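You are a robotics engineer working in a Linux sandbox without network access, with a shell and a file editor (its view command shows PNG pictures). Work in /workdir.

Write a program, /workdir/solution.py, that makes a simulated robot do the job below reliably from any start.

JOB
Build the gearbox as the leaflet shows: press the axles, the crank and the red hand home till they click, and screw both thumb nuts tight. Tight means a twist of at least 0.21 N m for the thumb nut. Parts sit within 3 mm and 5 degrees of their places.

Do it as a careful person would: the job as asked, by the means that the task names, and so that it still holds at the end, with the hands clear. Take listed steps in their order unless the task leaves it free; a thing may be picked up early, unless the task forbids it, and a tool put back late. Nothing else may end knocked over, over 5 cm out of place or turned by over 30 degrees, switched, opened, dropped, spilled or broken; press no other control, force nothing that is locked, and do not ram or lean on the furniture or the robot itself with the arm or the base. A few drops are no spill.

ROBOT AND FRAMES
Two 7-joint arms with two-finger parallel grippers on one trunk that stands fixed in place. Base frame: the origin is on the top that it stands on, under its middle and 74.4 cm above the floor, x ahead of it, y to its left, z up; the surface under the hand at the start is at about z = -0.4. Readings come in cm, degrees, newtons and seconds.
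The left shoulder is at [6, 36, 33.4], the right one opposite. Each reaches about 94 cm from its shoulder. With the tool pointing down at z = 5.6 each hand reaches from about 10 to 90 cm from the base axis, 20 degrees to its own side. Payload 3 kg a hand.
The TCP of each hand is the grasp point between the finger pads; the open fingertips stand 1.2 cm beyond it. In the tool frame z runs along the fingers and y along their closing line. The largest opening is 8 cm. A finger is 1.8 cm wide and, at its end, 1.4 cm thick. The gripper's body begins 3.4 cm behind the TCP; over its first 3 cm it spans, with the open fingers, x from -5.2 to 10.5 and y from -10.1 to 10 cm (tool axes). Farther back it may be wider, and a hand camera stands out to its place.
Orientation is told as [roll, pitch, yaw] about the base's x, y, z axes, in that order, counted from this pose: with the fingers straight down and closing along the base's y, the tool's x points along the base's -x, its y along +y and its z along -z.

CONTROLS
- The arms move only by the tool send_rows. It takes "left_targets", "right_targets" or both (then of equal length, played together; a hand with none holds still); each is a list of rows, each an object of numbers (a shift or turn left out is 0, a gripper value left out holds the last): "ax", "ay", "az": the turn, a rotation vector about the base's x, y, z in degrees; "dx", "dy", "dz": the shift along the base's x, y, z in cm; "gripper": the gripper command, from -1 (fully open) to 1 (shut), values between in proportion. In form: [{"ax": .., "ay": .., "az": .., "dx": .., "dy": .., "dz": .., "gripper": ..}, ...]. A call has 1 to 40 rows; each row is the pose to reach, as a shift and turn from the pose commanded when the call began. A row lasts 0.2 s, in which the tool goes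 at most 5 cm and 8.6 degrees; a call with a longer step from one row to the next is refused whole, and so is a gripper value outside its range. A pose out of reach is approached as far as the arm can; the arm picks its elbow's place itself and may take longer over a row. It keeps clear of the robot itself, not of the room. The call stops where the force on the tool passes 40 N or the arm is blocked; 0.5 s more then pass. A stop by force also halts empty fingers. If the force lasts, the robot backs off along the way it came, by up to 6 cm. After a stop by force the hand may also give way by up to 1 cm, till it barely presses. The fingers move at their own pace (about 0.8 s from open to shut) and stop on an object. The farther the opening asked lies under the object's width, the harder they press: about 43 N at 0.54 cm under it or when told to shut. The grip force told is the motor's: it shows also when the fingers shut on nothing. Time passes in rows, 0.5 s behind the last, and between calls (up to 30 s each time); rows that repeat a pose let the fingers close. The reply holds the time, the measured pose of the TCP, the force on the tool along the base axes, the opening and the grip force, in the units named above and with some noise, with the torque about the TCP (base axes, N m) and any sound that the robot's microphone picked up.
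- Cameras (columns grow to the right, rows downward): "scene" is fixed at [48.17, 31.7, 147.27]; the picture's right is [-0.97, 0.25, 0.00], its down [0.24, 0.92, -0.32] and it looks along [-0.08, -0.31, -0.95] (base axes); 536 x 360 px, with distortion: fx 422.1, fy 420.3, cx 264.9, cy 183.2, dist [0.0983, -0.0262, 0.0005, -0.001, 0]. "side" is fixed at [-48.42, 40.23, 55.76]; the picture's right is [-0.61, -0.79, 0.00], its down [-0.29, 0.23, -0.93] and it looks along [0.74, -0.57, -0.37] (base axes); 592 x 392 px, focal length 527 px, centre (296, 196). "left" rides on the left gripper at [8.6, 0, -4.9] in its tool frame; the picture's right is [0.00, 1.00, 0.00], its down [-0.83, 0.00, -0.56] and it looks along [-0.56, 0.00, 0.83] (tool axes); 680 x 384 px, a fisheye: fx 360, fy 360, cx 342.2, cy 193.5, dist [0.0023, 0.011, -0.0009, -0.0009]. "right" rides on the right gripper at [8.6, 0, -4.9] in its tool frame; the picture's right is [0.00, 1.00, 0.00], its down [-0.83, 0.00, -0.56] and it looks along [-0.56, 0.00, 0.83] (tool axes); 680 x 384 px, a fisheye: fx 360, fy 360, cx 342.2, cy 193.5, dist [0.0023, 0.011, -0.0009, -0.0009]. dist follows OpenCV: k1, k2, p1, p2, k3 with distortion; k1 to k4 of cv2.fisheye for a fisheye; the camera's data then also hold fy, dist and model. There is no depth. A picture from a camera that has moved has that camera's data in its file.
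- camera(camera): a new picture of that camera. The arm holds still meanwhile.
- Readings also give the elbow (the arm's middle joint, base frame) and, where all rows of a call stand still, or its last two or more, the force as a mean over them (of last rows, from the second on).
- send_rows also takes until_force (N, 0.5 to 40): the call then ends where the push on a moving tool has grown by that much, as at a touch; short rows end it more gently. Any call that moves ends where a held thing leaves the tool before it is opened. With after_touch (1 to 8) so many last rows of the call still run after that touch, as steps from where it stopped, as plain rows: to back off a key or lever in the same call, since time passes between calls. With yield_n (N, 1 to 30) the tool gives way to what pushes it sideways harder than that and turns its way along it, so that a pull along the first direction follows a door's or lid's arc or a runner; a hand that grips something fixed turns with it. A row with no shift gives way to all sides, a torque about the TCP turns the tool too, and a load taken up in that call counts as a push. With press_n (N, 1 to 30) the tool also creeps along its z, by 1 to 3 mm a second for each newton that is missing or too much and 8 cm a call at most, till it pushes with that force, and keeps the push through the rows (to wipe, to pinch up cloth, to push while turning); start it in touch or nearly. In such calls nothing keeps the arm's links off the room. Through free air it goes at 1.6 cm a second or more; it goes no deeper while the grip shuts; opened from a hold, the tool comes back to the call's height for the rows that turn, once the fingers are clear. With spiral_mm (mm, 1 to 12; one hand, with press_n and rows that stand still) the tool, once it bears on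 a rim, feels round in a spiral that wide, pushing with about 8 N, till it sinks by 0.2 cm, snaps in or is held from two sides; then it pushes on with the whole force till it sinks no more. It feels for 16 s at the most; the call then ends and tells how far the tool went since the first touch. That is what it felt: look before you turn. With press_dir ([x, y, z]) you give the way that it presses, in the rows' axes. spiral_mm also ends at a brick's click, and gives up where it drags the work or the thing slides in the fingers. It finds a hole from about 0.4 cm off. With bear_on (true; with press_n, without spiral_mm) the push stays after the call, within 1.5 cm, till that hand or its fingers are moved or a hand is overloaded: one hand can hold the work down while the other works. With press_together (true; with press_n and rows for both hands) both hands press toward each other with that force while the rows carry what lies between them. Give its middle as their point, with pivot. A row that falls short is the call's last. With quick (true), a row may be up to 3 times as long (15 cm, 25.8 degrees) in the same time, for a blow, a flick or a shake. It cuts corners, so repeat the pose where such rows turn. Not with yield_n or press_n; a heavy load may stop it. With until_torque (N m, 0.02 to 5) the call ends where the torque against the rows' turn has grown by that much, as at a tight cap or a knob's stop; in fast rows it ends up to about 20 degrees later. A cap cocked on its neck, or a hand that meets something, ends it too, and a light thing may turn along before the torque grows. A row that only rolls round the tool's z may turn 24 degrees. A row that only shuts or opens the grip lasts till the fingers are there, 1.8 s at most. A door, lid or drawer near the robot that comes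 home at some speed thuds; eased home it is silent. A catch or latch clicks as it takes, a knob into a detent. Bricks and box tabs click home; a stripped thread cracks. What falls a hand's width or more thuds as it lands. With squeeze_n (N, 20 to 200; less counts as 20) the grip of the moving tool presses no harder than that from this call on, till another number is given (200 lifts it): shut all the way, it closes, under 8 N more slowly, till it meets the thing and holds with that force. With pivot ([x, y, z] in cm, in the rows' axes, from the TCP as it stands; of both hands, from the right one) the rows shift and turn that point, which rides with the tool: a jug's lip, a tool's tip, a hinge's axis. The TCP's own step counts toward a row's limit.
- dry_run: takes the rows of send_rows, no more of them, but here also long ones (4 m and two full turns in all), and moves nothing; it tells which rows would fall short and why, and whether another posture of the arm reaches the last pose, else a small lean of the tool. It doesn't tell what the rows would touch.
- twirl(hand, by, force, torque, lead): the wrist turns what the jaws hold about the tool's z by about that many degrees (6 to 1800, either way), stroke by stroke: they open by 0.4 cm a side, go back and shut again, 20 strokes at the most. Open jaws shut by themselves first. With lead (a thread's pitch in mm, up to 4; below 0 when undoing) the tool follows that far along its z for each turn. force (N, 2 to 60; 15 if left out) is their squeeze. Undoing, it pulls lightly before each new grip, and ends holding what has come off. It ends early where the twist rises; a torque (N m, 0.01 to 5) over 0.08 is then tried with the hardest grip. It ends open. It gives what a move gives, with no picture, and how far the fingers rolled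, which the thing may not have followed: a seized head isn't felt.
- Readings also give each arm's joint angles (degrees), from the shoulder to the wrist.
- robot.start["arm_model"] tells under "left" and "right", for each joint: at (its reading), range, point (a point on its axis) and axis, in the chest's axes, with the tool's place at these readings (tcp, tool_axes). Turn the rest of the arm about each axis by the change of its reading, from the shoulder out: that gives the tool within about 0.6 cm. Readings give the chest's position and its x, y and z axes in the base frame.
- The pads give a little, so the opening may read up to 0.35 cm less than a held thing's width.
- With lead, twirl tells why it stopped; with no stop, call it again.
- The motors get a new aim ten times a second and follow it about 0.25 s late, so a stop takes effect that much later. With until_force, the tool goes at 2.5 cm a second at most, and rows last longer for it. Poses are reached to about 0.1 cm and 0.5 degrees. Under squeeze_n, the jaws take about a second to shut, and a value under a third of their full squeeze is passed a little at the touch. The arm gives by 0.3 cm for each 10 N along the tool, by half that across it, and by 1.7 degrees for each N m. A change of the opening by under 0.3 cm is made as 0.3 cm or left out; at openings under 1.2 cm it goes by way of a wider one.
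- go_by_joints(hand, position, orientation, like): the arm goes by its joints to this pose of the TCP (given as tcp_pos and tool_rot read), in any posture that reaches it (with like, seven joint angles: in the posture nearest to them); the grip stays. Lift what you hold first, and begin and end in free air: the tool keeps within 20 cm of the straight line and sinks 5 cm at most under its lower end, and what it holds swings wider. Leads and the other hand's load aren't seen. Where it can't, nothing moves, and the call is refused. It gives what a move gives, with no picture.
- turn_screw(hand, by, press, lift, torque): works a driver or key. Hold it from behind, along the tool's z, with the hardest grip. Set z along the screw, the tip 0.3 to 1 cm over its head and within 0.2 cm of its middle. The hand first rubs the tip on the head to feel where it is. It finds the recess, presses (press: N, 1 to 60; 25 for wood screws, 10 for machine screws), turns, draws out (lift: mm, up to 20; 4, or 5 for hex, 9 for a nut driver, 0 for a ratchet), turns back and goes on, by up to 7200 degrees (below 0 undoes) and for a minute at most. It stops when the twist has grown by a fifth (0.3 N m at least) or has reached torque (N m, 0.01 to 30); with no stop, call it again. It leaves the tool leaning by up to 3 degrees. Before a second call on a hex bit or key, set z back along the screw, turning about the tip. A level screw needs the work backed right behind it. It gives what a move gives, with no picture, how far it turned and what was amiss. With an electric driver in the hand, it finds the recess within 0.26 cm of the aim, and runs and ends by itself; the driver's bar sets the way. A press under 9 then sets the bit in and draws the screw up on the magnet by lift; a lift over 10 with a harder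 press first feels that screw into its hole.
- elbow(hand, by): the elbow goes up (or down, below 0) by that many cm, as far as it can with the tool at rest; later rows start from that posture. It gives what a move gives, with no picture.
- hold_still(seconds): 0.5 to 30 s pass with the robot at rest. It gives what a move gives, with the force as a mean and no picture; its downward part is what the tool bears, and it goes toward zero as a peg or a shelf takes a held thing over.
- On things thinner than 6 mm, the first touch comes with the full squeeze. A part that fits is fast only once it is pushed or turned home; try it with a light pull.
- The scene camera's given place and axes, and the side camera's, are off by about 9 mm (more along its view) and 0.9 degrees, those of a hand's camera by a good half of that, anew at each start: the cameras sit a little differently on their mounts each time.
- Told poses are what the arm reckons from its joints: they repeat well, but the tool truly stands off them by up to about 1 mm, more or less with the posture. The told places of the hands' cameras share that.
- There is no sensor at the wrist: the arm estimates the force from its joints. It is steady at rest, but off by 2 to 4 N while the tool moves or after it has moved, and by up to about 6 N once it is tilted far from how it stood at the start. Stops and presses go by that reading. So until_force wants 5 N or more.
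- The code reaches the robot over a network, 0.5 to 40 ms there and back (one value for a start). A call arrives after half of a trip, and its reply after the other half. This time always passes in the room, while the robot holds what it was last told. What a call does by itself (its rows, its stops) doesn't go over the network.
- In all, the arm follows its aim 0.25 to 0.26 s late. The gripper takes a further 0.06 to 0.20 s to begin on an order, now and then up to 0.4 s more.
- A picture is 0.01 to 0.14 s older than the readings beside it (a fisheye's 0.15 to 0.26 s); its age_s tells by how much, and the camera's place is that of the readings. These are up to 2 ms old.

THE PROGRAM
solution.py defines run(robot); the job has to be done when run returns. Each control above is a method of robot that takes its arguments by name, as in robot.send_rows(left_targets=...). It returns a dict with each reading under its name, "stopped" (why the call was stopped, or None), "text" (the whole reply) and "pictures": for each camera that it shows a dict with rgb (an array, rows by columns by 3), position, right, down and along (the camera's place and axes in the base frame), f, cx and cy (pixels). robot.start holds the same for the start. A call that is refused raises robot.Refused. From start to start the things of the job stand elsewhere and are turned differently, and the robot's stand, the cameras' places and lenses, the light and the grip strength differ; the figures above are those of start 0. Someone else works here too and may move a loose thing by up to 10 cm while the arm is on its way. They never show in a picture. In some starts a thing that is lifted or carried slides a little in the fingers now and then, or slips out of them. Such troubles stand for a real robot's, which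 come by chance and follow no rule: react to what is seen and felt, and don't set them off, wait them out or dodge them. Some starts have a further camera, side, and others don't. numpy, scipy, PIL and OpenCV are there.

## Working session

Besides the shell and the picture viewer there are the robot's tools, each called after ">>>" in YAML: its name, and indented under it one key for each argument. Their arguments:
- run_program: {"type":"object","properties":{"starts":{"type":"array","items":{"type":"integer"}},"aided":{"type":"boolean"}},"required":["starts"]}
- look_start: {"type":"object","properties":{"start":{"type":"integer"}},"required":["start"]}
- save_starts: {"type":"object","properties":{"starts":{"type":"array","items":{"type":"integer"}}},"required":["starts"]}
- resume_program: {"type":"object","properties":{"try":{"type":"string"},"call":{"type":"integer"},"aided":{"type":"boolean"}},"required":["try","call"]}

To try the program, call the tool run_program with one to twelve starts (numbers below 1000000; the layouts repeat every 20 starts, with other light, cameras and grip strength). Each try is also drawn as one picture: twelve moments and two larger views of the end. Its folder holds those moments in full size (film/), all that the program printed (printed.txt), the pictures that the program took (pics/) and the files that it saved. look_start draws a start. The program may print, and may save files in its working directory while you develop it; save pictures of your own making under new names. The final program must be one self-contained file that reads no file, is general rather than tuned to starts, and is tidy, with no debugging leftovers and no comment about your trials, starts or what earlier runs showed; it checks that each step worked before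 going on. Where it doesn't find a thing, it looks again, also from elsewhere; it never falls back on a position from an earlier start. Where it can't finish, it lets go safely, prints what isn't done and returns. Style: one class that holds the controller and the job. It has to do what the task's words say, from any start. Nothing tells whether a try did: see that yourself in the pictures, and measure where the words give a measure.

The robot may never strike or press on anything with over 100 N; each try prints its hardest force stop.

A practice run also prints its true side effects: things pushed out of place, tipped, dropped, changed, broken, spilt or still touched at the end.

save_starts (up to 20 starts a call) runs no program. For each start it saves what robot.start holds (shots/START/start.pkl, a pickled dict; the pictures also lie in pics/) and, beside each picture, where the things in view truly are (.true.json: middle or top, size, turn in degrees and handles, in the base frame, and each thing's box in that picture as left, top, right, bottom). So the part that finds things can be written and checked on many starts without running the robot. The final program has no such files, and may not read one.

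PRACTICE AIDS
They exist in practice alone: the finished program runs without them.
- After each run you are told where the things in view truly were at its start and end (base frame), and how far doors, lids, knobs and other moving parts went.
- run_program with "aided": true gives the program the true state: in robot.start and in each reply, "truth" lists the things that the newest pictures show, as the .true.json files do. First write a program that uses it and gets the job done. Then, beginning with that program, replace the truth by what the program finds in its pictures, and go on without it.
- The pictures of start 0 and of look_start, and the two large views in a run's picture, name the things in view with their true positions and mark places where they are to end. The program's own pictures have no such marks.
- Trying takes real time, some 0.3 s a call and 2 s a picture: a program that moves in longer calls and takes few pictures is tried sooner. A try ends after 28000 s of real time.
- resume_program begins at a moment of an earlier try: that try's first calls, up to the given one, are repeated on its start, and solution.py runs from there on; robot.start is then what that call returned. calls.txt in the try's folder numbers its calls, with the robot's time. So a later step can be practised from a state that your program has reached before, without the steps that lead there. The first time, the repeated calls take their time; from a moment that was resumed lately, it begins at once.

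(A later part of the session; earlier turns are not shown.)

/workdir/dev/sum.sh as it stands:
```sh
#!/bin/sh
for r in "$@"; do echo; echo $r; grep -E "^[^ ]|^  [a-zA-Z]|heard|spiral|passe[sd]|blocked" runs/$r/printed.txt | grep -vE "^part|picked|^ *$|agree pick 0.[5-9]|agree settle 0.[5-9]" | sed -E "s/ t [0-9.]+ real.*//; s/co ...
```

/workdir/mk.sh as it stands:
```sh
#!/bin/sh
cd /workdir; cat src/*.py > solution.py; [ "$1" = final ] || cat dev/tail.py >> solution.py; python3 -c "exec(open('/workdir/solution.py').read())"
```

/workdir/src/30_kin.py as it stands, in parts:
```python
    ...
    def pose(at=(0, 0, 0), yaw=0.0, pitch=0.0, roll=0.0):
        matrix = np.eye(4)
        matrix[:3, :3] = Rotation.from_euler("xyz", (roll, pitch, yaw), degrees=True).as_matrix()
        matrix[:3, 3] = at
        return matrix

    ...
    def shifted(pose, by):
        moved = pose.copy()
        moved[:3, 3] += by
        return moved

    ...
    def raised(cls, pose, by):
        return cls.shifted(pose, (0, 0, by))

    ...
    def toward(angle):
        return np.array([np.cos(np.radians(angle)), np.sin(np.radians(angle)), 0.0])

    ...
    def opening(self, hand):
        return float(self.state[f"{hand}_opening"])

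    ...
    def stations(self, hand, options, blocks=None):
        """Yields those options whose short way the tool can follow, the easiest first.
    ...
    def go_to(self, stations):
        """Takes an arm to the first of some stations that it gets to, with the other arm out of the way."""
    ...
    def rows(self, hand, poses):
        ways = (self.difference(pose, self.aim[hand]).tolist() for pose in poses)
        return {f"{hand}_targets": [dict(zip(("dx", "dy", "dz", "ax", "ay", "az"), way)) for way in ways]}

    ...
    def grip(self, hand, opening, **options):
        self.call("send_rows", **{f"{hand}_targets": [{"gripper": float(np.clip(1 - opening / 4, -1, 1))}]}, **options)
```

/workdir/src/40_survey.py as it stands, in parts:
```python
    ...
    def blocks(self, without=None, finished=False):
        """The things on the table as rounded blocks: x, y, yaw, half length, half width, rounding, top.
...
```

>>> run_program:
  starts: [16,41,10,21,36,35,18,23,24,25]
  aided: true

```text
start 16: the program ran to its end; ended at 1403 s after 696 calls; force stops 1, the hardest at 40 N; side effects: none; picture: runs/039_start16/film.png
truly, at the start (base frame, cm): gearbox base middle [29.3, 1.0, 4.6], turned -94.0 degrees; short brass collar middle [12.2, -18.6, -0.3], turned -27.0 degrees; short brass collar middle [15.9, -3.3, -0.3], turned -143.0 degrees; medium brass collar middle [14.4, -28.5, 0.2], turned -51.0 degrees; tall brass collar middle [21.2, -1.0, 0.8], turned -160.0 degrees; input pinion middle [45.7, -7.9, 2.6], turned 31.0 degrees; double gear middle [3.7, -20.4, 1.3], turned 85.0 degrees; double gear middle [53.9, 43.1, 0.8], turned 19.0 degrees; output gear middle [54.0, -21.9, 1.8], turned -151.0 degrees; pillar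 sleeve middle [52.2, 13.3, 1.8], turned 143.0 degrees; pillar sleeve middle [14.7, 5.3, 1.8], turned -95.0 degrees; wooden bridge middle [38.7, 3.5, -0.3], turned -93.0 degrees; scale ring middle [41.5, -25.0, -0.4], turned 72.0 degrees; steel axle middle [24.6, 38.2, 3.5], turned -171.0 degrees; steel axle middle [25.2, 34.2, 3.5], turned -171.0 degrees; steel axle middle [25.9, 30.3, 3.5], turned -171.0 degrees
truly, at the end (base frame, cm): gearbox base middle [29.3, 1.0, 4.6], turned -94.0 degrees; short brass collar middle [29.5, 3.7, 1.7], turned 30.0 degrees; short brass collar middle [29.9, 9.1, 1.7], turned -80.0 degrees; medium brass collar middle [14.4, -28.5, 0.2], turned -51.0 degrees; tall brass collar middle [21.2, -1.0, 0.8], turned -160.0 degrees; input pinion middle [45.7, -7.9, 2.6], turned 31.0 degrees; double gear middle [3.7, -20.4, 1.3], turned 85.0 degrees; double gear middle [53.9, 43.1, 0.8], turned 19.0 degrees; output gear middle [54.0, -21.9, 1.8], turned -151.0 degrees; pillar sleeve middle [52.2, 13.3, 1.8], turned 143.0 degrees; pillar sleeve middle [14.7, 5.3, 1.8], turned -95.0 degrees; wooden bridge middle [44.0, 14.9, -0.3], turned -93.0 degrees; scale ring middle [41.5, -25.0, -0.4], turned 72.0 degrees; steel axle middle [28.7, -7.2, 3.7], turned -97.0 degrees; steel axle middle [29.1, -1.7, 3.7], turned 131.0 degrees; steel axle middle [29.5, 3.7, 3.7], turned 103.0 degrees

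start 41: the program ran to its end; ended at 1987 s after 931 calls; force stops 1, the hardest at 59 N; side effects: none; picture: runs/039_start41/film.png
truly, at the start (base frame, cm): gearbox base middle [27.7, 32.7, 5.3], turned -94.0 degrees; short brass collar middle [18.1, -7.3, 0.4], turned 37.0 degrees; short brass collar middle [42.3, -11.7, 0.4], turned 104.0 degrees; medium brass collar middle [33.7, 5.7, 0.9], turned 151.0 degrees; tall brass collar middle [15.4, 3.7, 1.5], turned -176.0 degrees; input pinion middle [34.0, 58.4, 3.3], turned 165.0 degrees; double gear middle [11.7, 23.1, 2.0], turned 70.0 degrees; double gear middle [35.3, 77.5, 1.5], turned 23.0 degrees; output gear middle [41.9, 4.4, 2.5], turned -87.0 degrees; pillar sleeve middle [46.3, 35.0, 2.5], turned 85.0 degrees; pillar sleeve middle [9.8, 14.4, 2.5], turned 174.0 degrees; wooden bridge middle [39.5, 26.5, 0.4], turned -93.0 degrees; scale ring middle [28.0, -7.5, 0.3], turned 2.0 degrees; steel axle middle [23.6, 67.6, 4.2], turned -167.0 degrees; steel axle middle [24.5, 63.7, 4.2], turned -167.0 degrees; steel axle middle [25.4, 59.8, 4.2], turned -167.0 degrees
truly, at the end (base frame, cm): gearbox base middle [29.4, 32.9, 5.3], turned -97.0 degrees; short brass collar middle [18.1, -7.3, 0.4], turned 37.0 degrees; short brass collar middle [42.3, -11.7, 0.4], turned 104.0 degrees; medium brass collar middle [33.7, 5.7, 0.9], turned 151.0 degrees; tall brass collar middle [15.4, 3.7, 1.5], turned -176.0 degrees; input pinion middle [33.9, 58.2, 3.3], turned 164.0 degrees; double gear middle [11.7, 23.1, 2.0], turned 70.0 degrees; double gear middle [35.3, 77.5, 1.5], turned 23.0 degrees; output gear middle [41.9, 4.4, 2.5], turned -87.0 degrees; pillar sleeve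 middle [46.3, 35.0, 2.5], turned 85.0 degrees; pillar sleeve middle [9.8, 14.4, 2.5], turned 174.0 degrees; wooden bridge middle [39.5, 26.5, 0.4], turned -93.0 degrees; scale ring middle [28.0, -7.5, 0.3], turned 2.0 degrees; steel axle middle [30.2, 41.0, 4.4], turned 133.0 degrees; steel axle middle [29.5, 35.7, 4.4], turned 160.0 degrees; steel axle middle [22.2, 31.6, 1.5], turned -103.0 degrees

start 10: the program ran to its end; ended at 1785 s after 1066 calls; force stops 1, the hardest at 40 N; side effects: none; picture: runs/039_start10/film.png
truly, at the start (base frame, cm): gearbox base middle [31.2, 8.5, 4.6], turned -80.0 degrees; short brass collar middle [32.6, -13.4, -0.3], turned -131.0 degrees; short brass collar middle [17.5, 20.5, -0.3], turned 146.0 degrees; medium brass collar middle [58.5, -25.0, 0.3], turned 107.0 degrees; tall brass collar middle [20.3, 2.8, 0.8], turned 133.0 degrees; input pinion middle [45.9, 26.4, 2.7], turned -102.0 degrees; double gear middle [9.4, 8.7, 1.4], turned -10.0 degrees; double gear middle [42.6, 39.4, 0.8], turned -84.0 degrees; output gear middle [40.4, -36.9, 1.9], turned -12.0 degrees; pillar sleeve middle [53.1, 19.2, 1.9], turned -18.0 degrees; pillar sleeve middle [48.3, -6.8, 1.9], turned 48.0 degrees; wooden bridge middle [41.5, 9.7, -0.3], turned -85.0 degrees; scale ring middle [47.4, -15.6, -0.3], turned -177.0 degrees; steel axle middle [26.3, 47.2, 3.6], turned -161.0 degrees; steel axle middle [27.6, 43.4, 3.6], turned -161.0 degrees; steel axle middle [29.0, 39.6, 3.6], turned -161.0 degrees
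truly, at the end (base frame, cm): gearbox base middle [31.2, 8.5, 4.6], turned -80.0 degrees; short brass collar middle [30.8, 11.2, 1.7], turned 112.0 degrees; medium brass collar middle [31.7, 5.8, 2.3], turned 106.0 degrees; tall brass collar middle [32.6, 0.5, 2.8], turned 127.0 degrees; input pinion middle [29.9, 16.6, 5.7], turned -100.0 degrees; double gear middle [30.8, 11.2, 4.4], turned 21.0 degrees; double gear middle [31.7, 5.8, 4.9], turned -89.0 degrees; output gear middle [32.6, 0.5, 7.1], turned 76.0 degrees; pillar sleeve middle [33.6, -5.7, 3.9], turned -40.0 degrees; pillar sleeve middle [28.7, 22.8, 3.9], turned 48.0 degrees; wooden bridge middle [31.2, 8.5, 7.1], turned -80.0 degrees; scale ring middle [32.7, 0.5, 8.0], turned -135.0 degrees; steel axle middle [31.7, 5.8, 3.8], turned 100.0 degrees; steel axle middle [32.6, 0.5, 3.8], turned 131.0 degrees; steel axle middle [30.8, 11.2, 3.8], turned -79.0 degrees; steel axle middle [29.9, 16.6, 3.8], turned -63.0 degrees

start 21: the program ran to its end; ended at 2320 s after 1325 calls; force stops 0; side effects: none; picture: runs/039_start21/film.png
truly, at the start (base frame, cm): gearbox base middle [28.7, 2.8, 4.6], turned -94.0 degrees; short brass collar middle [19.1, -37.2, -0.3], turned 37.0 degrees; short brass collar middle [43.3, -41.7, -0.3], turned 104.0 degrees; medium brass collar middle [34.7, -24.3, 0.2], turned 151.0 degrees; tall brass collar middle [16.5, -26.2, 0.8], turned -176.0 degrees; input pinion middle [35.0, 28.5, 2.6], turned 165.0 degrees; double gear middle [12.8, -6.9, 1.3], turned 70.0 degrees; double gear middle [36.4, 47.5, 0.8], turned 23.0 degrees; output gear middle [42.9, -25.6, 1.8], turned -87.0 degrees; pillar sleeve middle [47.4, 5.0, 1.9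], turned 85.0 degrees; pillar sleeve middle [10.8, -15.6, 1.9], turned 174.0 degrees; wooden bridge middle [40.5, -3.5, -0.3], turned -93.0 degrees; scale ring middle [29.0, -37.5, -0.4], turned 2.0 degrees; steel axle middle [24.6, 37.6, 3.5], turned -167.0 degrees; steel axle middle [25.5, 33.7, 3.5], turned -167.0 degrees; steel axle middle [26.4, 29.8, 3.5], turned -167.0 degrees
truly, at the end (base frame, cm): gearbox base middle [28.7, 2.7, 4.6], turned -94.0 degrees; input pinion middle [29.4, 10.9, 5.6], turned 173.0 degrees; double gear middle [28.9, 5.4, 4.3], turned 103.0 degrees; double gear middle [28.5, -0.1, 4.9], turned 4.0 degrees; output gear middle [28.1, -5.5, 7.0], turned -40.0 degrees; pillar sleeve middle [29.8, 17.2, 3.9], turned 95.0 degrees; pillar sleeve middle [27.7, -11.7, 3.9], turned -162.0 degrees; wooden bridge middle [28.8, 2.7, 7.0], turned -95.0 degrees; scale ring middle [28.1, -5.5, 8.0], turned 73.0 degrees; steel axle middle [28.5, 0.0, 3.8], turned -98.0 degrees; steel axle middle [29.0, 5.4, 3.7], turned -66.0 degrees; thumb nut middle [27.6, -11.8, 8.3], turned -75.0 degrees; thumb nut middle [29.9, 17.2, 8.3], turned -109.0 degrees; crank middle [12.3, 24.7, 0.1], turned -2.0 degrees; indicator hand middle [51.0, -20.7, 0.0], turned 14.0 degrees

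start 36: the program ran to its end; ended at 1181 s after 659 calls; force stops 0; side effects: none; picture: runs/039_start36/film.png
truly, at the start (base frame, cm): gearbox base middle [29.3, 1.0, 4.8], turned -94.0 degrees; short brass collar middle [12.2, -18.6, -0.1], turned -27.0 degrees; short brass collar middle [15.9, -3.3, -0.1], turned -143.0 degrees; medium brass collar middle [14.4, -28.5, 0.5], turned -51.0 degrees; tall brass collar middle [21.2, -1.0, 1.0], turned -160.0 degrees; input pinion middle [45.7, -7.9, 2.9], turned 31.0 degrees; double gear middle [3.7, -20.4, 1.6], turned 85.0 degrees; double gear middle [53.9, 43.1, 1.0], turned 19.0 degrees; output gear middle [54.0, -21.9, 2.1], turned -151.0 degrees; pillar sleeve middle [52.2, 13.3, 2.1], turned 143.0 degrees; pillar sleeve middle [14.7, 5.3, 2.1], turned -95.0 degrees; wooden bridge middle [38.7, 3.5, -0.1], turned -93.0 degrees; scale ring middle [41.5, -25.0, -0.1], turned 72.0 degrees; steel axle middle [24.6, 38.2, 3.8], turned -171.0 degrees; steel axle middle [25.2, 34.2, 3.8], turned -171.0 degrees; steel axle middle [25.9, 30.3, 3.8], turned -171.0 degrees
truly, at the end (base frame, cm): gearbox base middle [29.3, 1.0, 4.8], turned -94.0 degrees; short brass collar middle [29.5, 3.7, 1.9], turned -115.0 degrees; short brass collar middle [29.9, 9.1, 1.9], turned -55.0 degrees; medium brass collar middle [14.4, -28.5, 0.5], turned -51.0 degrees; tall brass collar middle [21.2, -1.0, 1.0], turned -160.0 degrees; input pinion middle [45.7, -7.9, 2.9], turned 31.0 degrees; double gear middle [3.7, -20.4, 1.6], turned 85.0 degrees; double gear middle [53.9, 43.1, 1.0], turned 19.0 degrees; output gear middle [54.0, -21.9, 2.1], turned -151.0 degrees; pillar sleeve middle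 [52.2, 13.3, 2.1], turned 143.0 degrees; pillar sleeve middle [14.7, 5.3, 2.1], turned -95.0 degrees; wooden bridge middle [42.0, 9.0, -0.1], turned -93.0 degrees; scale ring middle [41.5, -25.0, -0.1], turned 72.0 degrees; steel axle middle [28.8, -7.2, 4.0], turned -97.0 degrees; steel axle middle [29.2, -1.7, 4.0], turned -96.0 degrees; steel axle middle [29.6, 3.7, 4.0], turned 114.0 degrees

start 35: the program ran to its end; ended at 1729 s after 992 calls; force stops 0; side effects: none; picture: runs/039_start35/film.png
truly, at the start (base frame, cm): gearbox base middle [26.4, 3.6, 4.5], turned -88.0 degrees; short brass collar middle [1.5, -19.6, -0.4], turned 82.0 degrees; short brass collar middle [27.0, -16.4, -0.4], turned -142.0 degrees; medium brass collar middle [24.8, -41.0, 0.2], turned 84.0 degrees; tall brass collar middle [42.9, -32.6, 0.7], turned 115.0 degrees; input pinion middle [13.6, 11.0, 2.6], turned 158.0 degrees; double gear middle [52.7, -22.2, 1.3], turned 134.0 degrees; double gear middle [18.6, 48.6, 0.7], turned -102.0 degrees; output gear middle [11.3, -6.7, 1.8], turned 20.0 degrees; pillar sleeve middle [46.0, 0.1, 1.8], turned -12.0 degrees; pillar sleeve middle [20.9, -16.5, 1.8], turned -127.0 degrees; wooden bridge middle [40.1, 3.3, -0.4], turned -86.0 degrees; scale ring middle [27.9, -31.1, -0.4], turned -61.0 degrees; steel axle middle [23.0, 36.7, 3.5], turned -178.0 degrees; steel axle middle [23.2, 32.7, 3.5], turned -178.0 degrees; steel axle middle [23.3, 28.7, 3.5], turned -178.0 degrees
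truly, at the end (base frame, cm): gearbox base middle [26.5, 3.6, 4.5], turned -88.0 degrees; short brass collar middle [26.4, 6.3, 1.6], turned 36.0 degrees; short brass collar middle [26.2, 11.8, 1.6], turned -150.0 degrees; medium brass collar middle [26.5, 0.9, 2.2], turned 88.0 degrees; tall brass collar middle [26.7, -4.6, 2.7], turned 172.0 degrees; input pinion middle [26.2, 11.7, 5.6], turned -169.0 degrees; double gear middle [26.4, 6.4, 4.3], turned -137.0 degrees; double gear middle [26.5, 0.9, 4.8], turned 160.0 degrees; output gear middle [26.8, -4.6, 7.0], turned 57.0 degrees; pillar sleeve middle [26.0, 18.0, 3.8], turned -41.0 degrees; pillar sleeve middle [26.9, -10.9, 3.8], turned -120.0 degrees; wooden bridge middle [26.5, 3.6, 7.0], turned -88.0 degrees; scale ring middle [26.7, -4.6, 7.9], turned -17.0 degrees; steel axle middle [26.7, -4.6, 3.7], turned -178.0 degrees; steel axle middle [26.5, 0.9, 3.7], turned 137.0 degrees; steel axle middle [26.4, 6.3, 3.7], turned 110.0 degrees

start 18: the program ran to its end; ended at 4325 s after 1418 calls; force stops 0; side effects: none; picture: runs/039_start18/film.png
truly, at the start (base frame, cm): gearbox base middle [28.2, -10.3, 5.3], turned -87.0 degrees; short brass collar middle [19.6, -26.9, 0.4], turned 50.0 degrees; short brass collar middle [39.5, -34.4, 0.4], turned -10.0 degrees; medium brass collar middle [19.1, -55.1, 1.0], turned 98.0 degrees; tall brass collar middle [28.6, -36.4, 1.5], turned 38.0 degrees; input pinion middle [46.6, 4.6, 3.4], turned 110.0 degrees; double gear middle [60.1, -26.7, 2.1], turned 35.0 degrees; double gear middle [11.4, 22.1, 1.5], turned 31.0 degrees; output gear middle [11.2, -15.5, 2.6], turned -5.0 degrees; pillar sleeve middle [16.7,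 5.3, 2.6], turned -157.0 degrees; pillar sleeve middle [44.6, -10.6, 2.6], turned 45.0 degrees; wooden bridge middle [37.3, -5.7, 0.4], turned -88.0 degrees; scale ring middle [30.8, -50.4, 0.4], turned -69.0 degrees; steel axle middle [23.4, 25.1, 4.3], turned -177.0 degrees; steel axle middle [23.6, 21.1, 4.3], turned -177.0 degrees; steel axle middle [23.8, 17.1, 4.3], turned -177.0 degrees
truly, at the end (base frame, cm): gearbox base middle [28.2, -10.3, 5.3], turned -87.0 degrees; short brass collar middle [46.0, -18.0, 0.4], turned -40.0 degrees; short brass collar middle [39.5, -34.4, 0.4], turned -10.0 degrees; medium brass collar middle [19.1, -55.1, 1.0], turned 98.0 degrees; tall brass collar middle [28.6, -36.4, 1.5], turned 38.0 degrees; input pinion middle [46.6, 4.6, 3.4], turned 110.0 degrees; double gear middle [60.1, -26.7, 2.1], turned 35.0 degrees; double gear middle [11.4, 22.1, 1.5], turned 31.0 degrees; output gear middle [11.2, -15.5, 2.6], turned -5.0 degrees; pillar sleeve middle [18.9, 10.3, 1.0], turned 157.0 degrees; pillar sleeve middle [44.6, -10.6, 2.6], turned 45.0 degrees; wooden bridge middle [38.1, 2.7, 0.4], turned -88.0 degrees; scale ring middle [36.4, -46.7, 0.4], turned -73.0 degrees; steel axle middle [28.9, -18.3, 4.9], turned 170.0 degrees; steel axle middle [28.3, -13.0, 4.5], turned -131.0 degrees; steel axle middle [28.0, -7.6, 4.6], turned -160.0 degrees

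start 23: the program ran to its end; ended at 1855 s after 1117 calls; force stops 1, the hardest at 40 N; side effects: none; picture: runs/039_start23/film.png
truly, at the start (base frame, cm): gearbox base middle [30.6, 15.5, 5.2], turned -90.0 degrees; short brass collar middle [27.1, -5.3, 0.3], turned 91.0 degrees; short brass collar middle [31.8, -12.1, 0.3], turned -19.0 degrees; medium brass collar middle [15.0, 15.3, 0.8], turned 174.0 degrees; tall brass collar middle [35.9, -34.9, 1.4], turned -66.0 degrees; input pinion middle [52.6, 29.9, 3.2], turned -142.0 degrees; double gear middle [40.0, -13.2, 1.9], turned 19.0 degrees; double gear middle [7.1, 52.0, 1.4], turned -153.0 degrees; output gear middle [46.1, -24.4, 2.4], turned 13.0 degrees; pillar sleeve middle [48.9, 46.9, 2.5], turned 0.0 degrees; pillar sleeve middle [38.9, 13.7, 2.5], turned -69.0 degrees; wooden bridge middle [43.9, 19.5, 0.3], turned -91.0 degrees; scale ring middle [54.8, -12.8, 0.2], turned 128.0 degrees; steel axle middle [27.1, 50.5, 4.1], turned -177.0 degrees; steel axle middle [27.2, 46.5, 4.1], turned -177.0 degrees; steel axle middle [27.4, 42.5, 4.1], turned -177.0 degrees
truly, at the end (base frame, cm): gearbox base middle [30.5, 15.4, 5.2], turned -90.0 degrees; short brass collar middle [30.5, 23.6, 2.3], turned 89.0 degrees; short brass collar middle [30.5, 18.2, 2.3], turned -45.0 degrees; medium brass collar middle [30.5, 12.7, 2.8], turned 155.0 degrees; tall brass collar middle [30.4, 7.2, 3.4], turned -28.0 degrees; input pinion middle [30.5, 23.6, 6.2], turned 29.0 degrees; double gear middle [30.5, 18.1, 4.9], turned 108.0 degrees; double gear middle [30.4, 12.7, 5.5], turned 123.0 degrees; output gear middle [30.4, 7.2, 7.6], turned -48.0 degrees; pillar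 sleeve middle [30.5, 0.9, 4.5], turned -85.0 degrees; pillar sleeve middle [30.5, 29.9, 4.5], turned -56.0 degrees; wooden bridge middle [30.5, 15.4, 7.6], turned -90.0 degrees; scale ring middle [30.4, 7.3, 8.6], turned 161.0 degrees; steel axle middle [30.5, 23.6, 4.4], turned 119.0 degrees; steel axle middle [30.5, 18.2, 4.3], turned 121.0 degrees; steel axle middle [30.5, 12.7, 4.4], turned 120.0 degrees

start 24: the program ran to its end; ended at 1726 s after 1039 calls; force stops 1, the hardest at 40 N; side effects: none; picture: runs/039_start24/film.png
truly, at the start (base frame, cm): gearbox base middle [29.8, 17.0, 4.7], turned 77.0 degrees; short brass collar middle [20.5, -31.4, -0.2], turned -161.0 degrees; short brass collar middle [48.2, -7.8, -0.2], turned -118.0 degrees; medium brass collar middle [33.2, -29.4, 0.3], turned 142.0 degrees; tall brass collar middle [32.5, -7.6, 0.9], turned -2.0 degrees; input pinion middle [50.5, 16.6, 2.7], turned 115.0 degrees; double gear middle [22.4, -8.2, 1.4], turned 47.0 degrees; double gear middle [28.0, 48.8, 0.9], turned 65.0 degrees; output gear middle [11.7, -23.5, 1.9], turned -120.0 degrees; pillar sleeve middle [54.3, 55.3, 1.9], turned -96.0 degrees; pillar sleeve middle [36.9, -16.3, 1.9], turned -117.0 degrees; wooden bridge middle [42.1, 13.3, -0.2], turned -96.0 degrees; scale ring middle [44.7, -22.2, -0.3], turned -10.0 degrees; steel axle middle [40.1, 49.7, 3.6], turned 168.0 degrees; steel axle middle [39.3, 45.8, 3.6], turned 168.0 degrees; steel axle middle [38.5, 41.8, 3.6], turned 168.0 degrees
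truly, at the end (base frame, cm): gearbox base middle [29.7, 17.0, 4.7], turned 77.0 degrees; short brass collar middle [29.2, 14.3, 1.8], turned 163.0 degrees; short brass collar middle [27.9, 9.1, 1.8], turned -98.0 degrees; medium brass collar middle [30.4, 19.6, 2.3], turned 113.0 degrees; tall brass collar middle [31.6, 24.9, 2.9], turned 3.0 degrees; input pinion middle [27.9, 9.0, 5.7], turned 132.0 degrees; double gear middle [29.1, 14.4, 4.4], turned 80.0 degrees; double gear middle [30.4, 19.6, 5.0], turned -2.0 degrees; output gear middle [31.6, 25.0, 7.1], turned -167.0 degrees; pillar sleeve middle [26.5, 2.8, 3.9], turned -178.0 degrees; pillar sleeve middle [33.1, 31.0, 3.9], turned -68.0 degrees; wooden bridge middle [29.8, 17.0, 7.1], turned -103.0 degrees; scale ring middle [31.6, 25.0, 8.1], turned 13.0 degrees; steel axle middle [27.9, 9.0, 3.8], turned 165.0 degrees; steel axle middle [31.6, 25.0, 3.9], turned 108.0 degrees; steel axle middle [29.1, 14.3, 3.8], turned 92.0 degrees

start 25: the program ran to its end; ended at 1672 s after 972 calls; force stops 1, the hardest at 40 N; side effects: none; picture: runs/039_start25/film.png
truly, at the start (base frame, cm): gearbox base middle [32.2, 21.3, 4.7], turned -97.0 degrees; short brass collar middle [33.5, -16.3, -0.2], turned 73.0 degrees; short brass collar middle [20.8, 26.0, -0.2], turned 25.0 degrees; medium brass collar middle [59.3, 7.0, 0.4], turned -9.0 degrees; tall brass collar middle [9.4, 20.1, 0.9], turned -91.0 degrees; input pinion middle [30.8, 70.8, 2.8], turned -78.0 degrees; double gear middle [29.7, -2.3, 1.5], turned -81.0 degrees; double gear middle [38.7, 60.5, 0.9], turned -52.0 degrees; output gear middle [10.4, -10.5, 2.0], turned -178.0 degrees; pillar sleeve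 middle [51.1, 57.9, 2.0], turned -26.0 degrees; pillar sleeve middle [21.5, -15.4, 2.0], turned -165.0 degrees; wooden bridge middle [45.5, 23.5, -0.2], turned -94.0 degrees; scale ring middle [47.0, -11.0, -0.2], turned 14.0 degrees; steel axle middle [14.2, 64.5, 3.7], turned -146.0 degrees; steel axle middle [16.4, 61.2, 3.7], turned -146.0 degrees; steel axle middle [18.6, 57.9, 3.7], turned -146.0 degrees
truly, at the end (base frame, cm): gearbox base middle [32.2, 21.3, 4.7], turned -98.0 degrees; short brass collar middle [32.6, 23.9, 1.8], turned -33.0 degrees; medium brass collar middle [31.9, 18.6, 2.4], turned 13.0 degrees; tall brass collar middle [31.1, 13.1, 2.9], turned -78.0 degrees; input pinion middle [33.3, 29.4, 5.8], turned -137.0 degrees; double gear middle [32.6, 24.0, 4.5], turned -107.0 degrees; double gear middle [31.9, 18.5, 5.0], turned -122.0 degrees; output gear middle [31.1, 13.1, 7.2], turned -102.0 degrees; pillar sleeve middle [34.1, 35.6, 4.0], turned -84.0 degrees; pillar sleeve middle [30.3, 6.9, 4.0], turned 173.0 degrees; wooden bridge middle [32.2, 21.2, 7.2], turned -98.0 degrees; scale ring middle [31.1, 13.1, 8.1], turned 71.0 degrees; steel axle middle [31.1, 13.1, 3.9], turned 159.0 degrees; steel axle middle [31.9, 18.6, 3.9], turned 172.0 degrees; steel axle middle [32.6, 24.0, 3.9], turned -173.0 degrees; steel axle middle [33.3, 29.4, 3.9], turned 172.0 degrees
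```

```bash
cd /workdir; cp -r src /tmp/src_039; for s in 10 35 23 24 25 21 16 36 41 18; do echo "== $s"; grep -E "^Setback|^Stopped|^The gear|^END|Traceback|Error" runs/039_start$s/printed.txt | cut -c1-110 | uniq -c | head -24; done
```

```text
== 10
      1 Setback: the green gear sits 9 mm high.
      1 Setback: the nut slipped.
      1 The gearbox is built.
      1 END t 1785.1 real 3657
== 35
      1 Setback: the arm did not get there.
      1 The gearbox is built.
      1 END t 1729.0 real 3705
== 23
      1 The gearbox is built.
      1 END t 1855.0 real 4278
== 24
      1 Setback: the white gear sits 6 mm high.
      1 The gearbox is built.
      1 END t 1725.5 real 3639
== 25
      1 The gearbox is built.
      1 END t 1672.2 real 3739
== 21
      1 Setback: the axle did not go on.
      1 Setback: the tall collar slipped.
     16 Setback: the fingers missed the crank.
      1 Stopped: too many tries at the crank. Not done: crank, red hand.
      1 END t 2320.4 real 4181
== 16
     16 Setback: the fingers missed the medium collar.
      1 Stopped: too many tries at the medium collar. Not done: medium collar, tall collar, pinion, white gear, blue g
      1 END t 1403.3 real 1379
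== 36
     16 Setback: the fingers missed the medium collar.
      1 Stopped: too many tries at the medium collar. Not done: medium collar, tall collar, pinion, white gear, blue g
      1 END t 1181.0 real 1229
== 41
      1 Setback: the axle slipped.
      1 Setback: the axle is not at its place.
      1 Setback: the axle is not where it was.
      1 Setback: the axle did not go on.
      3 Setback: the fingers missed the axle.
      1 Setback: the base is not where it was.
     13 Setback: no hand gets at the axle.
      1 Stopped: too many tries at the axle. Not done: axle, axle, short collar, short collar, medium collar, tall col
      1 END t 1987.5 real 2369
== 18
      1 Setback: the axle slipped.
      1 Setback: no hand gets at the axle.
      1 Setback: the axle is not at its place.
      1 Setback: no hand gets at the axle.
      1 Setback: the arm did not get there.
      1 Setback: the axle is not where it was.
      1 Stopped: the axle is lost. Not done: axle, short collar, short collar, medium collar, tall collar, pinion, whi
      1 END t 4324.7 real 5267
```

```bash
cd /workdir && grep -n -m1 -A22 "pick medium" runs/039_start36/printed.txt | cut -c1-230; echo; grep -n -m1 -A16 "pick crank" runs/039_start21/printed.txt | cut -c1-230; grep "pick crank" runs/039_start21/printed.txt | cut -c1-70 | tail -15; grep "pick medium" runs/039_start36/printed.txt | cut -c1-120 | head -4
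```

```text
332:  pick medium collar right [ 14.37 -28.62  -0.47] tilt 63 w 1.8 cost 3.26 [ 25.  16.   6. 157.   4.  69.   2.]
333-    #304 r send  [29.8   3.67 12.19] [  0.3 -32.2 175.5] F [ 0.2 -1.  -0.3] Tz 0.06 op 3.56 0.0  
334-    #305 r go_b  [ 33.66 -22.02  12.29] [ 23.5 -22.7 142.7] F [ 0.3  0.4 -0.3] Tz 0.23 op 3.56 0.1  
335-    #306 r go_b  [ 17.86 -26.88   7.06] [-0.1 62.8 26. ] F [ 0.5 -0.6 -0.8] Tz 0.06 op 3.56 0.0  
336-    #308 look ([14.4, -28.5, 0.5], -51.0, 0, [-0.6, 1.5])
337-  agree pick 0.77
338-    #309 r send  [ 15.42 -28.06   5.64] [ 0.  62.8 26.2] F [ 1.1 -0.5 -0.6] Tz -0.09 op 3.56 0.0  {'right hand out of reach, approached as far as the arm can': "row 2 (row 2: the arm would meet the robot's body; short by 0.9 c
339-    #310 r send  [ 15.44 -28.05   5.65] [ 0.1 62.8 26.2] F [ 1.  -0.6 -0.7] Tz -0.1 op 3.56 0.1  
340-    #311 r send  [ 15.44 -28.05   5.65] [ 0.1 62.8 26.2] F [ 1.1 -0.6 -0.7] Tz -0.13 op 3.56 0.1  {'right hand out of reach, approached as far as the arm can': "row 1 (row 1: the arm would meet the robot's body; short by 0.9 c
341-    #312 r send  [ 17.98 -26.85   7.  ] [ 0.3 63.2 26.3] F [-0.2 -0.4 -1.3] Tz 0.3 op 3.56 0.0  
342-Setback: the fingers missed the medium collar.
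343-    #313 l send  [25.56 52.39 69.32] [ 0.1 10.1 39.8] F [ 0.4 -0.4 -1.4] Tz -0.1 op 7.99 0.0  
344-    #314 r go_b  [ 43.1  -38.48  33.93] [ 0.3 36.4 -6.3] F [-0.5  0.8  0. ] Tz 0.0 op 3.56 0.1  
345-    #315 r go_b  [ 25.65 -52.44  69.29] [  0.   10.  -39.9] F [-1.8 -0.3  0.4] Tz 0.06 op 3.56 0.0  
346-    #316 l go_b  [56.96 21.17 47.66] [ -3.4   4.1 -60.3] F [ 0.2  2.3 -0.8] Tz 0.01 op 7.99 0.0  
347-    #316 REFUSED go_by_joints it found no way there; nothing moved
348-    #317 l send  [ 44.21 -12.8   28.49] [  -2.     0.3 -124.8] F [ 0.   1.1 -1.1] Tz 0.06 op 7.99 0.1  
349-    #318 l send  [ 25.92 -24.31  17.5 ] [  -0.2   -0.1 -160.2] F [ 2.1 -0.2 -1.3] Tz -0.02 op 7.99 0.0  
350-    #320 look ([14.4, -28.5, 0.5], -51.0, 0, [-0.6, 1.5])
351-    #321 l go_b  [ 23.16 -15.73  17.8 ] [   0.2   -0.1 -149.8] F [-0.7  0.2 -1.2] Tz -0.05 op 7.99 0.0  
352-    #322 l go_b  [ 11.79 -13.31  17.54] [  0.  -20.  -79.9] F [ 0.7  0.6 -0.8] Tz 0.06 op 7.99 0.0  
353-    #324 look ([14.4, -28.5, 0.5], -51.0, 0, [-0.6, 1.5])
354-  located medium collar [ 14.46 -28.52  -0.47] -> [ 14.26 -28.58  -0.47] up 1.0 belief 0.89

1095:  pick crank right [11.04 26.12  0.31] tilt -20 w 5.1 cost 1.93 [ 81.  30.   3. 130.  -1.   1.  -3.]
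1096-    #1030 r send  [ 25.65 -52.39  69.27] [  0.   10.  -39.9] F [-0.3 -2.6  0.2] Tz -0.14 op 6.91 0.0  
1097-    #1031 l go_b  [54.45 25.03 44.16] [ 2.9  4.1 17.8] F [-2.5 -0.7  0.1] Tz -0.05 op 1.31 0.0  
1098-    #1032 l go_b  [25.66 52.42 69.25] [ 0.1 10.1 39.7] F [-0.5 -0.6 -0.7] Tz 0.05 op 1.31 0.0  
1099-    #1033 r go_b  [ 59.47 -14.32  39.99] [-0.5 -4.8 23.8] F [ 1.3 -2.8  0.6] Tz 0.06 op 6.91 0.0  
1100-    #1034 r go_b  [12.36 23.11  7.41] [  0.  -19.9  86.8] F [ 1.  -2.5  0.6] Tz 0.18 op 6.91 0.1  
1101-    #1036 look
1102-  agree pick 0.99
1103-    #1037 r send  [12.4  23.34  6.89] [  0.1 -19.8  87.2] F [ 0.1 -2.7  0.2] Tz 0.02 op 6.91 0.1  {'right hand out of reach, approached as far as the arm can': "row 1 (row 1: the arm would meet the robot's body; short by 1.4 
1104-    #1038 r send  [12.39 23.35  6.89] [  0.1 -19.8  87.3] F [ 0.  -2.9  0.2] Tz 0.02 op 6.91 0.1  
1105-    #1039 r send  [12.39 23.35  6.89] [  0.1 -19.8  87.3] F [ 0.  -2.8  0.2] Tz 0.02 op 6.91 0.0  {'right hand out of reach, approached as far as the arm can': "row 1 (row 1: the arm would meet the robot's body; short by 1.1 
1106-    #1040 r send  [12.19 23.24  7.43] [  0.1 -20.3  87.7] F [-0.1 -2.1  2.1] Tz 0.0 op 6.91 0.2  
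1107-Setback: the fingers missed the crank.
1108-    #1041 r send  [12.19 23.24  7.42] [  0.1 -20.3  87.7] F [-0.1 -2.   2.2] Tz 0.0 op 8.0 0.1  
1109-    #1042 r go_b  [23.31 15.85 17.14] [ -4.  -20.1  77.5] F [ 2.5 -2.   1. ] Tz 0.16 op 8.0 0.1  
1110-    #1043 r go_b  [13.75 13.27 17.21] [ -0.1   0.  100.2] F [ 1.4 -1.9  0.6] Tz -0.16 op 8.0 0.1  
1111-    #1045 look
  pick crank right [10.97 26.19  0.31] tilt -20 w 5.1 cost 1.94 [ 80. 
  pick crank right [10.98 26.2   0.31] tilt -20 w 5.1 cost 1.94 [ 80. 
  pick crank right [11.   26.2   0.31] tilt -20 w 5.1 cost 1.94 [ 80. 
  pick crank right [10.99 26.18  0.31] tilt -20 w 5.1 cost 1.93 [ 80. 
  pick crank right [10.97 26.2   0.31] tilt -20 w 5.1 cost 1.94 [ 80. 
  pick crank right [10.98 26.18  0.31] tilt -20 w 5.1 cost 1.93 [ 80. 
  pick crank right [10.99 26.19  0.31] tilt -20 w 5.1 cost 1.93 [ 80. 
  pick crank right [10.98 26.17  0.31] tilt -20 w 5.1 cost 1.93 [ 80. 
  pick crank right [10.98 26.19  0.31] tilt -20 w 5.1 cost 1.94 [ 80. 
  pick crank right [10.98 26.17  0.31] tilt -20 w 5.1 cost 1.93 [ 80. 
  pick crank right [10.99 26.19  0.31] tilt -20 w 5.1 cost 1.93 [ 80. 
  pick crank right [10.98 26.18  0.31] tilt -20 w 5.1 cost 1.93 [ 81. 
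  pick crank right [11.   26.2   0.31] tilt -20 w 5.1 cost 1.93 [ 80. 
  pick crank right [10.98 26.2   0.31] tilt -20 w 5.1 cost 1.94 [ 80. 
  pick crank right [10.99 26.2   0.31] tilt -20 w 5.1 cost 1.93 [ 81. 
  pick medium collar right [ 14.37 -28.62  -0.47] tilt 63 w 1.8 cost 3.26 [ 25.  16.   6. 157.   4.  69.   2.]
  pick medium collar right [ 14.26 -28.58  -0.47] tilt 63 w 1.8 cost 3.2 [ 25.  16.   6. 158.   4.  69.   2.]
  pick medium collar right [ 14.27 -28.63  -0.47] tilt 63 w 1.8 cost 3.2 [ 25.  16.   6. 158.   4.  69.   2.]
  pick medium collar right [ 14.26 -28.59  -0.47] tilt 63 w 1.8 cost 3.2 [ 25.  16.   6. 158.   4.  69.   2.]
```

```bash
cd /workdir && cat > dev/fresh.py <<'E'
import pickle,time
self.skip=set(range(20)); R=[]
def dry(h,foot,bearing,pitch,z,skew):
    a=self.shoulder[foot]*(1,1,0)+self.toward(bearing)*26+(0,0,z)
    T=self.pose(a,bearing+180*(pitch<=0)+skew,pitch)@self.DOWN
    top=22 if pitch in (20,) or abs(skew)>40 else 18
    rs=np.linspace(top,top-10,38)
    P=[self.raised(T,10),T]+[self.shifted(T,self.toward(bearing)*(r-26)) for r in rs]
    t0=time.time()
    try: t=self.robot.dry_run(**self.rows(h,P))['text']
    except self.robot.Refused as e: t=str(e)
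    R.append((h,foot,bearing,pitch,z,skew,self.opening(h),rs,t,time.time()-t0))
def near(h,foot,bearing,pitch):
    T=self.pose(self.shoulder[foot]*(1,1,0)+self.toward(bearing)*32+(0,0,20),bearing+180*(pitch<=0),pitch)@self.DOWN
    self.go_to(self.stations(h,[SimpleNamespace(way=[T],cost=0,opening=2.6)],self.blocks()))
near('right','left',-50,-20)
for op in (2.6,8):
    self.grip('right',op)
    for bearing in (-20,-55,-90):
        for pitch,z,skew in [(-35,z,0) for z in (1.5,3,5,8)]+[(-20,z,s) for z in (1,6) for s in (0,25)]+[(0,1,0)]: dry('right','left',bearing,pitch,z,skew)
near('left','left',-50,35)
for op in (2.6,8):
    self.grip('left',op)
    for bearing in (-20,-55,-90):
        for pitch,z,skew in [(63,z,0) for z in (2,3,4,6)]+[(50,z,s) for z in (1,5) for s in (0,25)]+[(35,1,0)]: dry('left','left',bearing,pitch,z,skew)
pickle.dump(R,open('dry.pkl','wb'))
E
./mk.sh; sh dev/sum.sh 039_start41 039_start18 | cut -c1-2500
```

```text
039_start41
 f 0.074;table -0.05;
STEP 0 # 125 axle -8.175; pick axle left [23.6 67.6 0.5] tilt 41 w 0.8 ; #154 snap}; f 0.059;
STEP 1 # 155 axle -2.725; pick axle left [24.5 63.7 0.5] tilt 32 w 0.8 ;Setback: the axle slipped.; located axle [25.6 65.3 6.9] -> [28.8 56.6 0.3] up 0.0 belief 0.17; pick axle left [25.4 59.8 0.5] tilt -41 w 0.8 ; f -0.361;Setback: the axle is not at its place.; located axle [27.8 35.4 12.7] -> [27.0 35.6 1.1] up 1.0 belief 0.59; pick axle left [27.0 35.6 1.1] tilt 41 w 0.8 ; agree pick 0.29;Setback: the axle is not where it was.; located axle [27.0 35.6 1.1] -> [31.3 48.5 1.9] up 0.0 belief 0.49; pick axle left [26.3 55.9 0.5] tilt 41 w 0.8 ;Setback: the axle did not go on.; #530 thud}; put down axle [26.3 55.9 0.5] 1.0; located holder [24.9 61.7 -0.0] -> [24.9 61.7 -0.0] up 1.0 belief 0.85; located axle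 [26.2 55.9 0.5] -> [21.8 50.2 0.3] up 0.0 belief 0.21; located base [27.7 32.7 -0.0] -> [27.6 32.6 -0.0] up 1.0 belief 0.99; pick axle left [28.8 56.6 0.3] tilt -32 w 0.8 ;Setback: the fingers missed the axle.; located axle [28.5 56.0 0.3] -> [28.8 56.6 0.3] up 0.0 belief 0.7; pick axle left [28.8 56.6 0.3] tilt -32 w 0.8 ; #621 snap}; f 0.049;
STEP 2 # 625 axle 2.725; pick axle left [31.3 48.5 1.9] tilt 32 w 8.2 ; agree pick 0.45;Setback: the fingers missed the axle.; located axle [23.9 49.1 1.9] -> [27.4 35.3 2.2] up 0.0 belief 0.53; pick axle left [27.4 35.3 2.2] tilt -32 w 0.8 ; agree pick None;Setback: the fingers missed the axle.; located axle [27.4 35.3 2.2] -> [20.1 36.3 2.3] up -0.0 belief 0.51; pick axle left [20.1 36.3 2.3] tilt 50 w 0.8 ; support 0.12;Setback: the base is not where it was.; #758 l send [29.3 35.1 9.6] [0.9 50.1 -6.3] F [-0.9 1.9 5.2] Tz 0.3 op 0.6 34.9 the force on the tool passed its limit at 59 N (the readings are from ; put down axle [20.1 36.3 2.3] -0.01; located axle [20.1 36.3 2.3] -> [25.4 30.5 3.0] up -0.3 belief 0.16; located base [27.7 32.7 -0.0] -> [29.3 32.8 -0.0] up 1.0 belief 0.98;Setback: no hand gets at the axle.; located axle [21.8 50.2 0.3] -> [21.8 50.3 0.3] up 0.0 belief 0.82;Setback: no hand gets at the axle.; located axle [21.8 50.3 0.3] -> [21.7 50.3 0.3] up 0.0 belief 0.8;Setback: no hand gets at the axle.; located axle [21.7 50.3 0.3] -> [21.7 50.3 0.3] up 0.0 belief 0.79;Setback: no hand gets at the axle.; located axle [21.7 50.3 0.3] -> [21.7 50.4 0.3] up 0.0 belief 0.81;Setback: no hand gets at the axle.; located axle [21.7 50.4 0.3] -> [21.8 50.4 0.3] up 0.0 belief 0.83;Setback: no hand gets at the axle.; located axle [21.8 50.4 0.3] -> [21.7 50.3 0.3] up 0.0 belief 0.79;Setback: no hand gets at the axle.; located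 axle [21.7 50.3 0.3] -> [21.7 50.3 0.3] up 0.0 belief 0.8;Setback: no hand gets at the axle.; located axle [21.7 50.3 0.3] -> [21.7 50.3 0.3] up 0.0 belief 0.8;Setback: no hand gets at the axle.; located axle [21.7 50.3 0.3] -> [21.8 50.4 0.3] up 0.0 belief 0.81;Setback: no hand gets at the axle.; located axle [21.8 50.4 0.3] -> [21.8 50.4 0.3] up 0.0 belief 0.83;Setback: no hand gets at the axle.; located axle [21.8 50.4 0.3] -> [21.7 50.3 0.3] up 0.0 belief 0.82;Setback: no hand gets at the axle.; located axle [21.7 50.3 0.3] -> [21.8 50.4 0.3] up 0.0 belief 0.83;Setback: no hand gets at the axle.; located axle [21.8 50.4 0.3] -> [21.8 50.3 0.3] up 0.0 belief 0.82;Stopped: too many tries at the axle. Not done: axle, axle, short collar, short collar, medium collar, tall collar, pinion, white gear, blue gear, green gear, sleeve, sleeve, bridge, ring, nu;END;
039_start18
 f 0.0;table -0.11; pick short collar left [19.6 -26.8 -0.1] tilt -20 w 1.8 ; put down short collar [46. -18. -0.1] 1.0; pick bridge left [37.3 -5.6 -0.0] tilt 0 w 3.2 ; put down bridge [38. 4. -0.1] 1.0;
STEP 0 # 123 axle -8.175; pick axle right [24.1 13.1 0.4] tilt 0 w 0.8 ; #157 snap}; f 0.21;
STEP 1 # 158 axle -2.725; pick axle right [23.8 17.1 0.4] tilt 0 w 0.8 ; #184 snap}; f 0.22;
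STEP 2 # 186 axle 2.725; pick axle right [23.6 21.1 0.4] tilt 0 w 0.8 ; #215 snap}; f 0.11;
STEP 3 # 216 axle 8.175; pick axle right [23.4 25.1 0.4] tilt -20 w 0.8 ; #228 thud};Setback: the axle slipped.; located axle [38.0 -11.0 11.8] -> [29.9 5.9 1.9] up 0.0 belief 0.0;Setback: no hand gets at the axle.; located axle [29.9 5.9 1.9] -> [56.5 -24.0 0.3] up 0.0 belief 0.48; pick axle right [56.5 -24.0 0.3] tilt -10 w 0.8 ; f -0.721;Setback: the axle is not at its place.; located axle [28.6 -18.4 12.6] -> [22.4 5.5 1.9] up 0.0 belief 0.43;Setback: no hand gets at the axle.; located axle [22.4 5.5 1.9] -> [-31.4 -12.9 0.2] up 0.0 belief 0.47; pick axle left [-31.4 -12.9 0.2] tilt -20 w 0.8 ;Setback: the arm did not get there.; pick axle right [-31.4 -12.9 0.2] tilt -20 w 0.8 ; agree pick 0.0;Setback: the axle is not where it was.;Stopped: the axle is lost. Not done: axle, short collar, short collar, medium collar, tall collar, pinion, white gear, blue gear, green gear, sleeve, sleeve, bridge, ring, nut, nut, crank, r;END;
```

>>> run_program:
  starts: [3]
  aided: true

```text
start 3: the program ran to its end; ended at 149 s after 211 calls; force stops 0; side effects: none; picture: runs/040_start3/film.png
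truly, at the start (base frame, cm): gearbox base middle [30.6, 15.5, 5.4], turned -90.0 degrees; short brass collar middle [27.1, -5.3, 0.5], turned 91.0 degrees; short brass collar middle [31.8, -12.1, 0.5], turned -19.0 degrees; medium brass collar middle [15.0, 15.3, 1.0], turned 174.0 degrees; tall brass collar middle [35.9, -34.9, 1.6], turned -66.0 degrees; input pinion middle [52.6, 29.9, 3.4], turned -142.0 degrees; double gear middle [40.0, -13.2, 2.1], turned 19.0 degrees; double gear middle [7.1, 52.0, 1.6], turned -153.0 degrees; output gear middle [46.1, -24.4, 2.6], turned 13.0 degrees; pillar sleeve middle [48.9, 46.9, 2.6], turned 0.0 degrees; pillar sleeve middle [38.9, 13.7, 2.6], turned -69.0 degrees; wooden bridge middle [43.9, 19.5, 0.5], turned -91.0 degrees; scale ring middle [54.8, -12.8, 0.4], turned 128.0 degrees; steel axle middle [27.1, 50.5, 4.3], turned -177.0 degrees; steel axle middle [27.2, 46.5, 4.3], turned -177.0 degrees; steel axle middle [27.4, 42.5, 4.3], turned -177.0 degrees
truly, at the end (base frame, cm): gearbox base middle [30.6, 15.5, 5.4], turned -90.0 degrees; short brass collar middle [27.1, -5.3, 0.5], turned 91.0 degrees; short brass collar middle [31.8, -12.1, 0.5], turned -19.0 degrees; medium brass collar middle [15.0, 15.3, 1.0], turned 174.0 degrees; tall brass collar middle [35.9, -34.9, 1.6], turned -66.0 degrees; input pinion middle [52.6, 29.9, 3.4], turned -142.0 degrees; double gear middle [40.0, -13.2, 2.1], turned 19.0 degrees; double gear middle [7.1, 52.0, 1.6], turned -153.0 degrees; output gear middle [46.1, -24.4, 2.6], turned 13.0 degrees; pillar sleeve middle [48.9, 46.9, 2.6], turned 0.0 degrees; pillar sleeve middle [38.9, 13.7, 2.6], turned -69.0 degrees; wooden bridge middle [43.9, 19.5, 0.5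], turned -91.0 degrees; scale ring middle [54.8, -12.8, 0.4], turned 128.0 degrees; steel axle middle [27.1, 50.5, 4.3], turned -177.0 degrees; steel axle middle [27.2, 46.5, 4.3], turned -177.0 degrees; steel axle middle [27.4, 42.5, 4.3], turned -177.0 degrees
```

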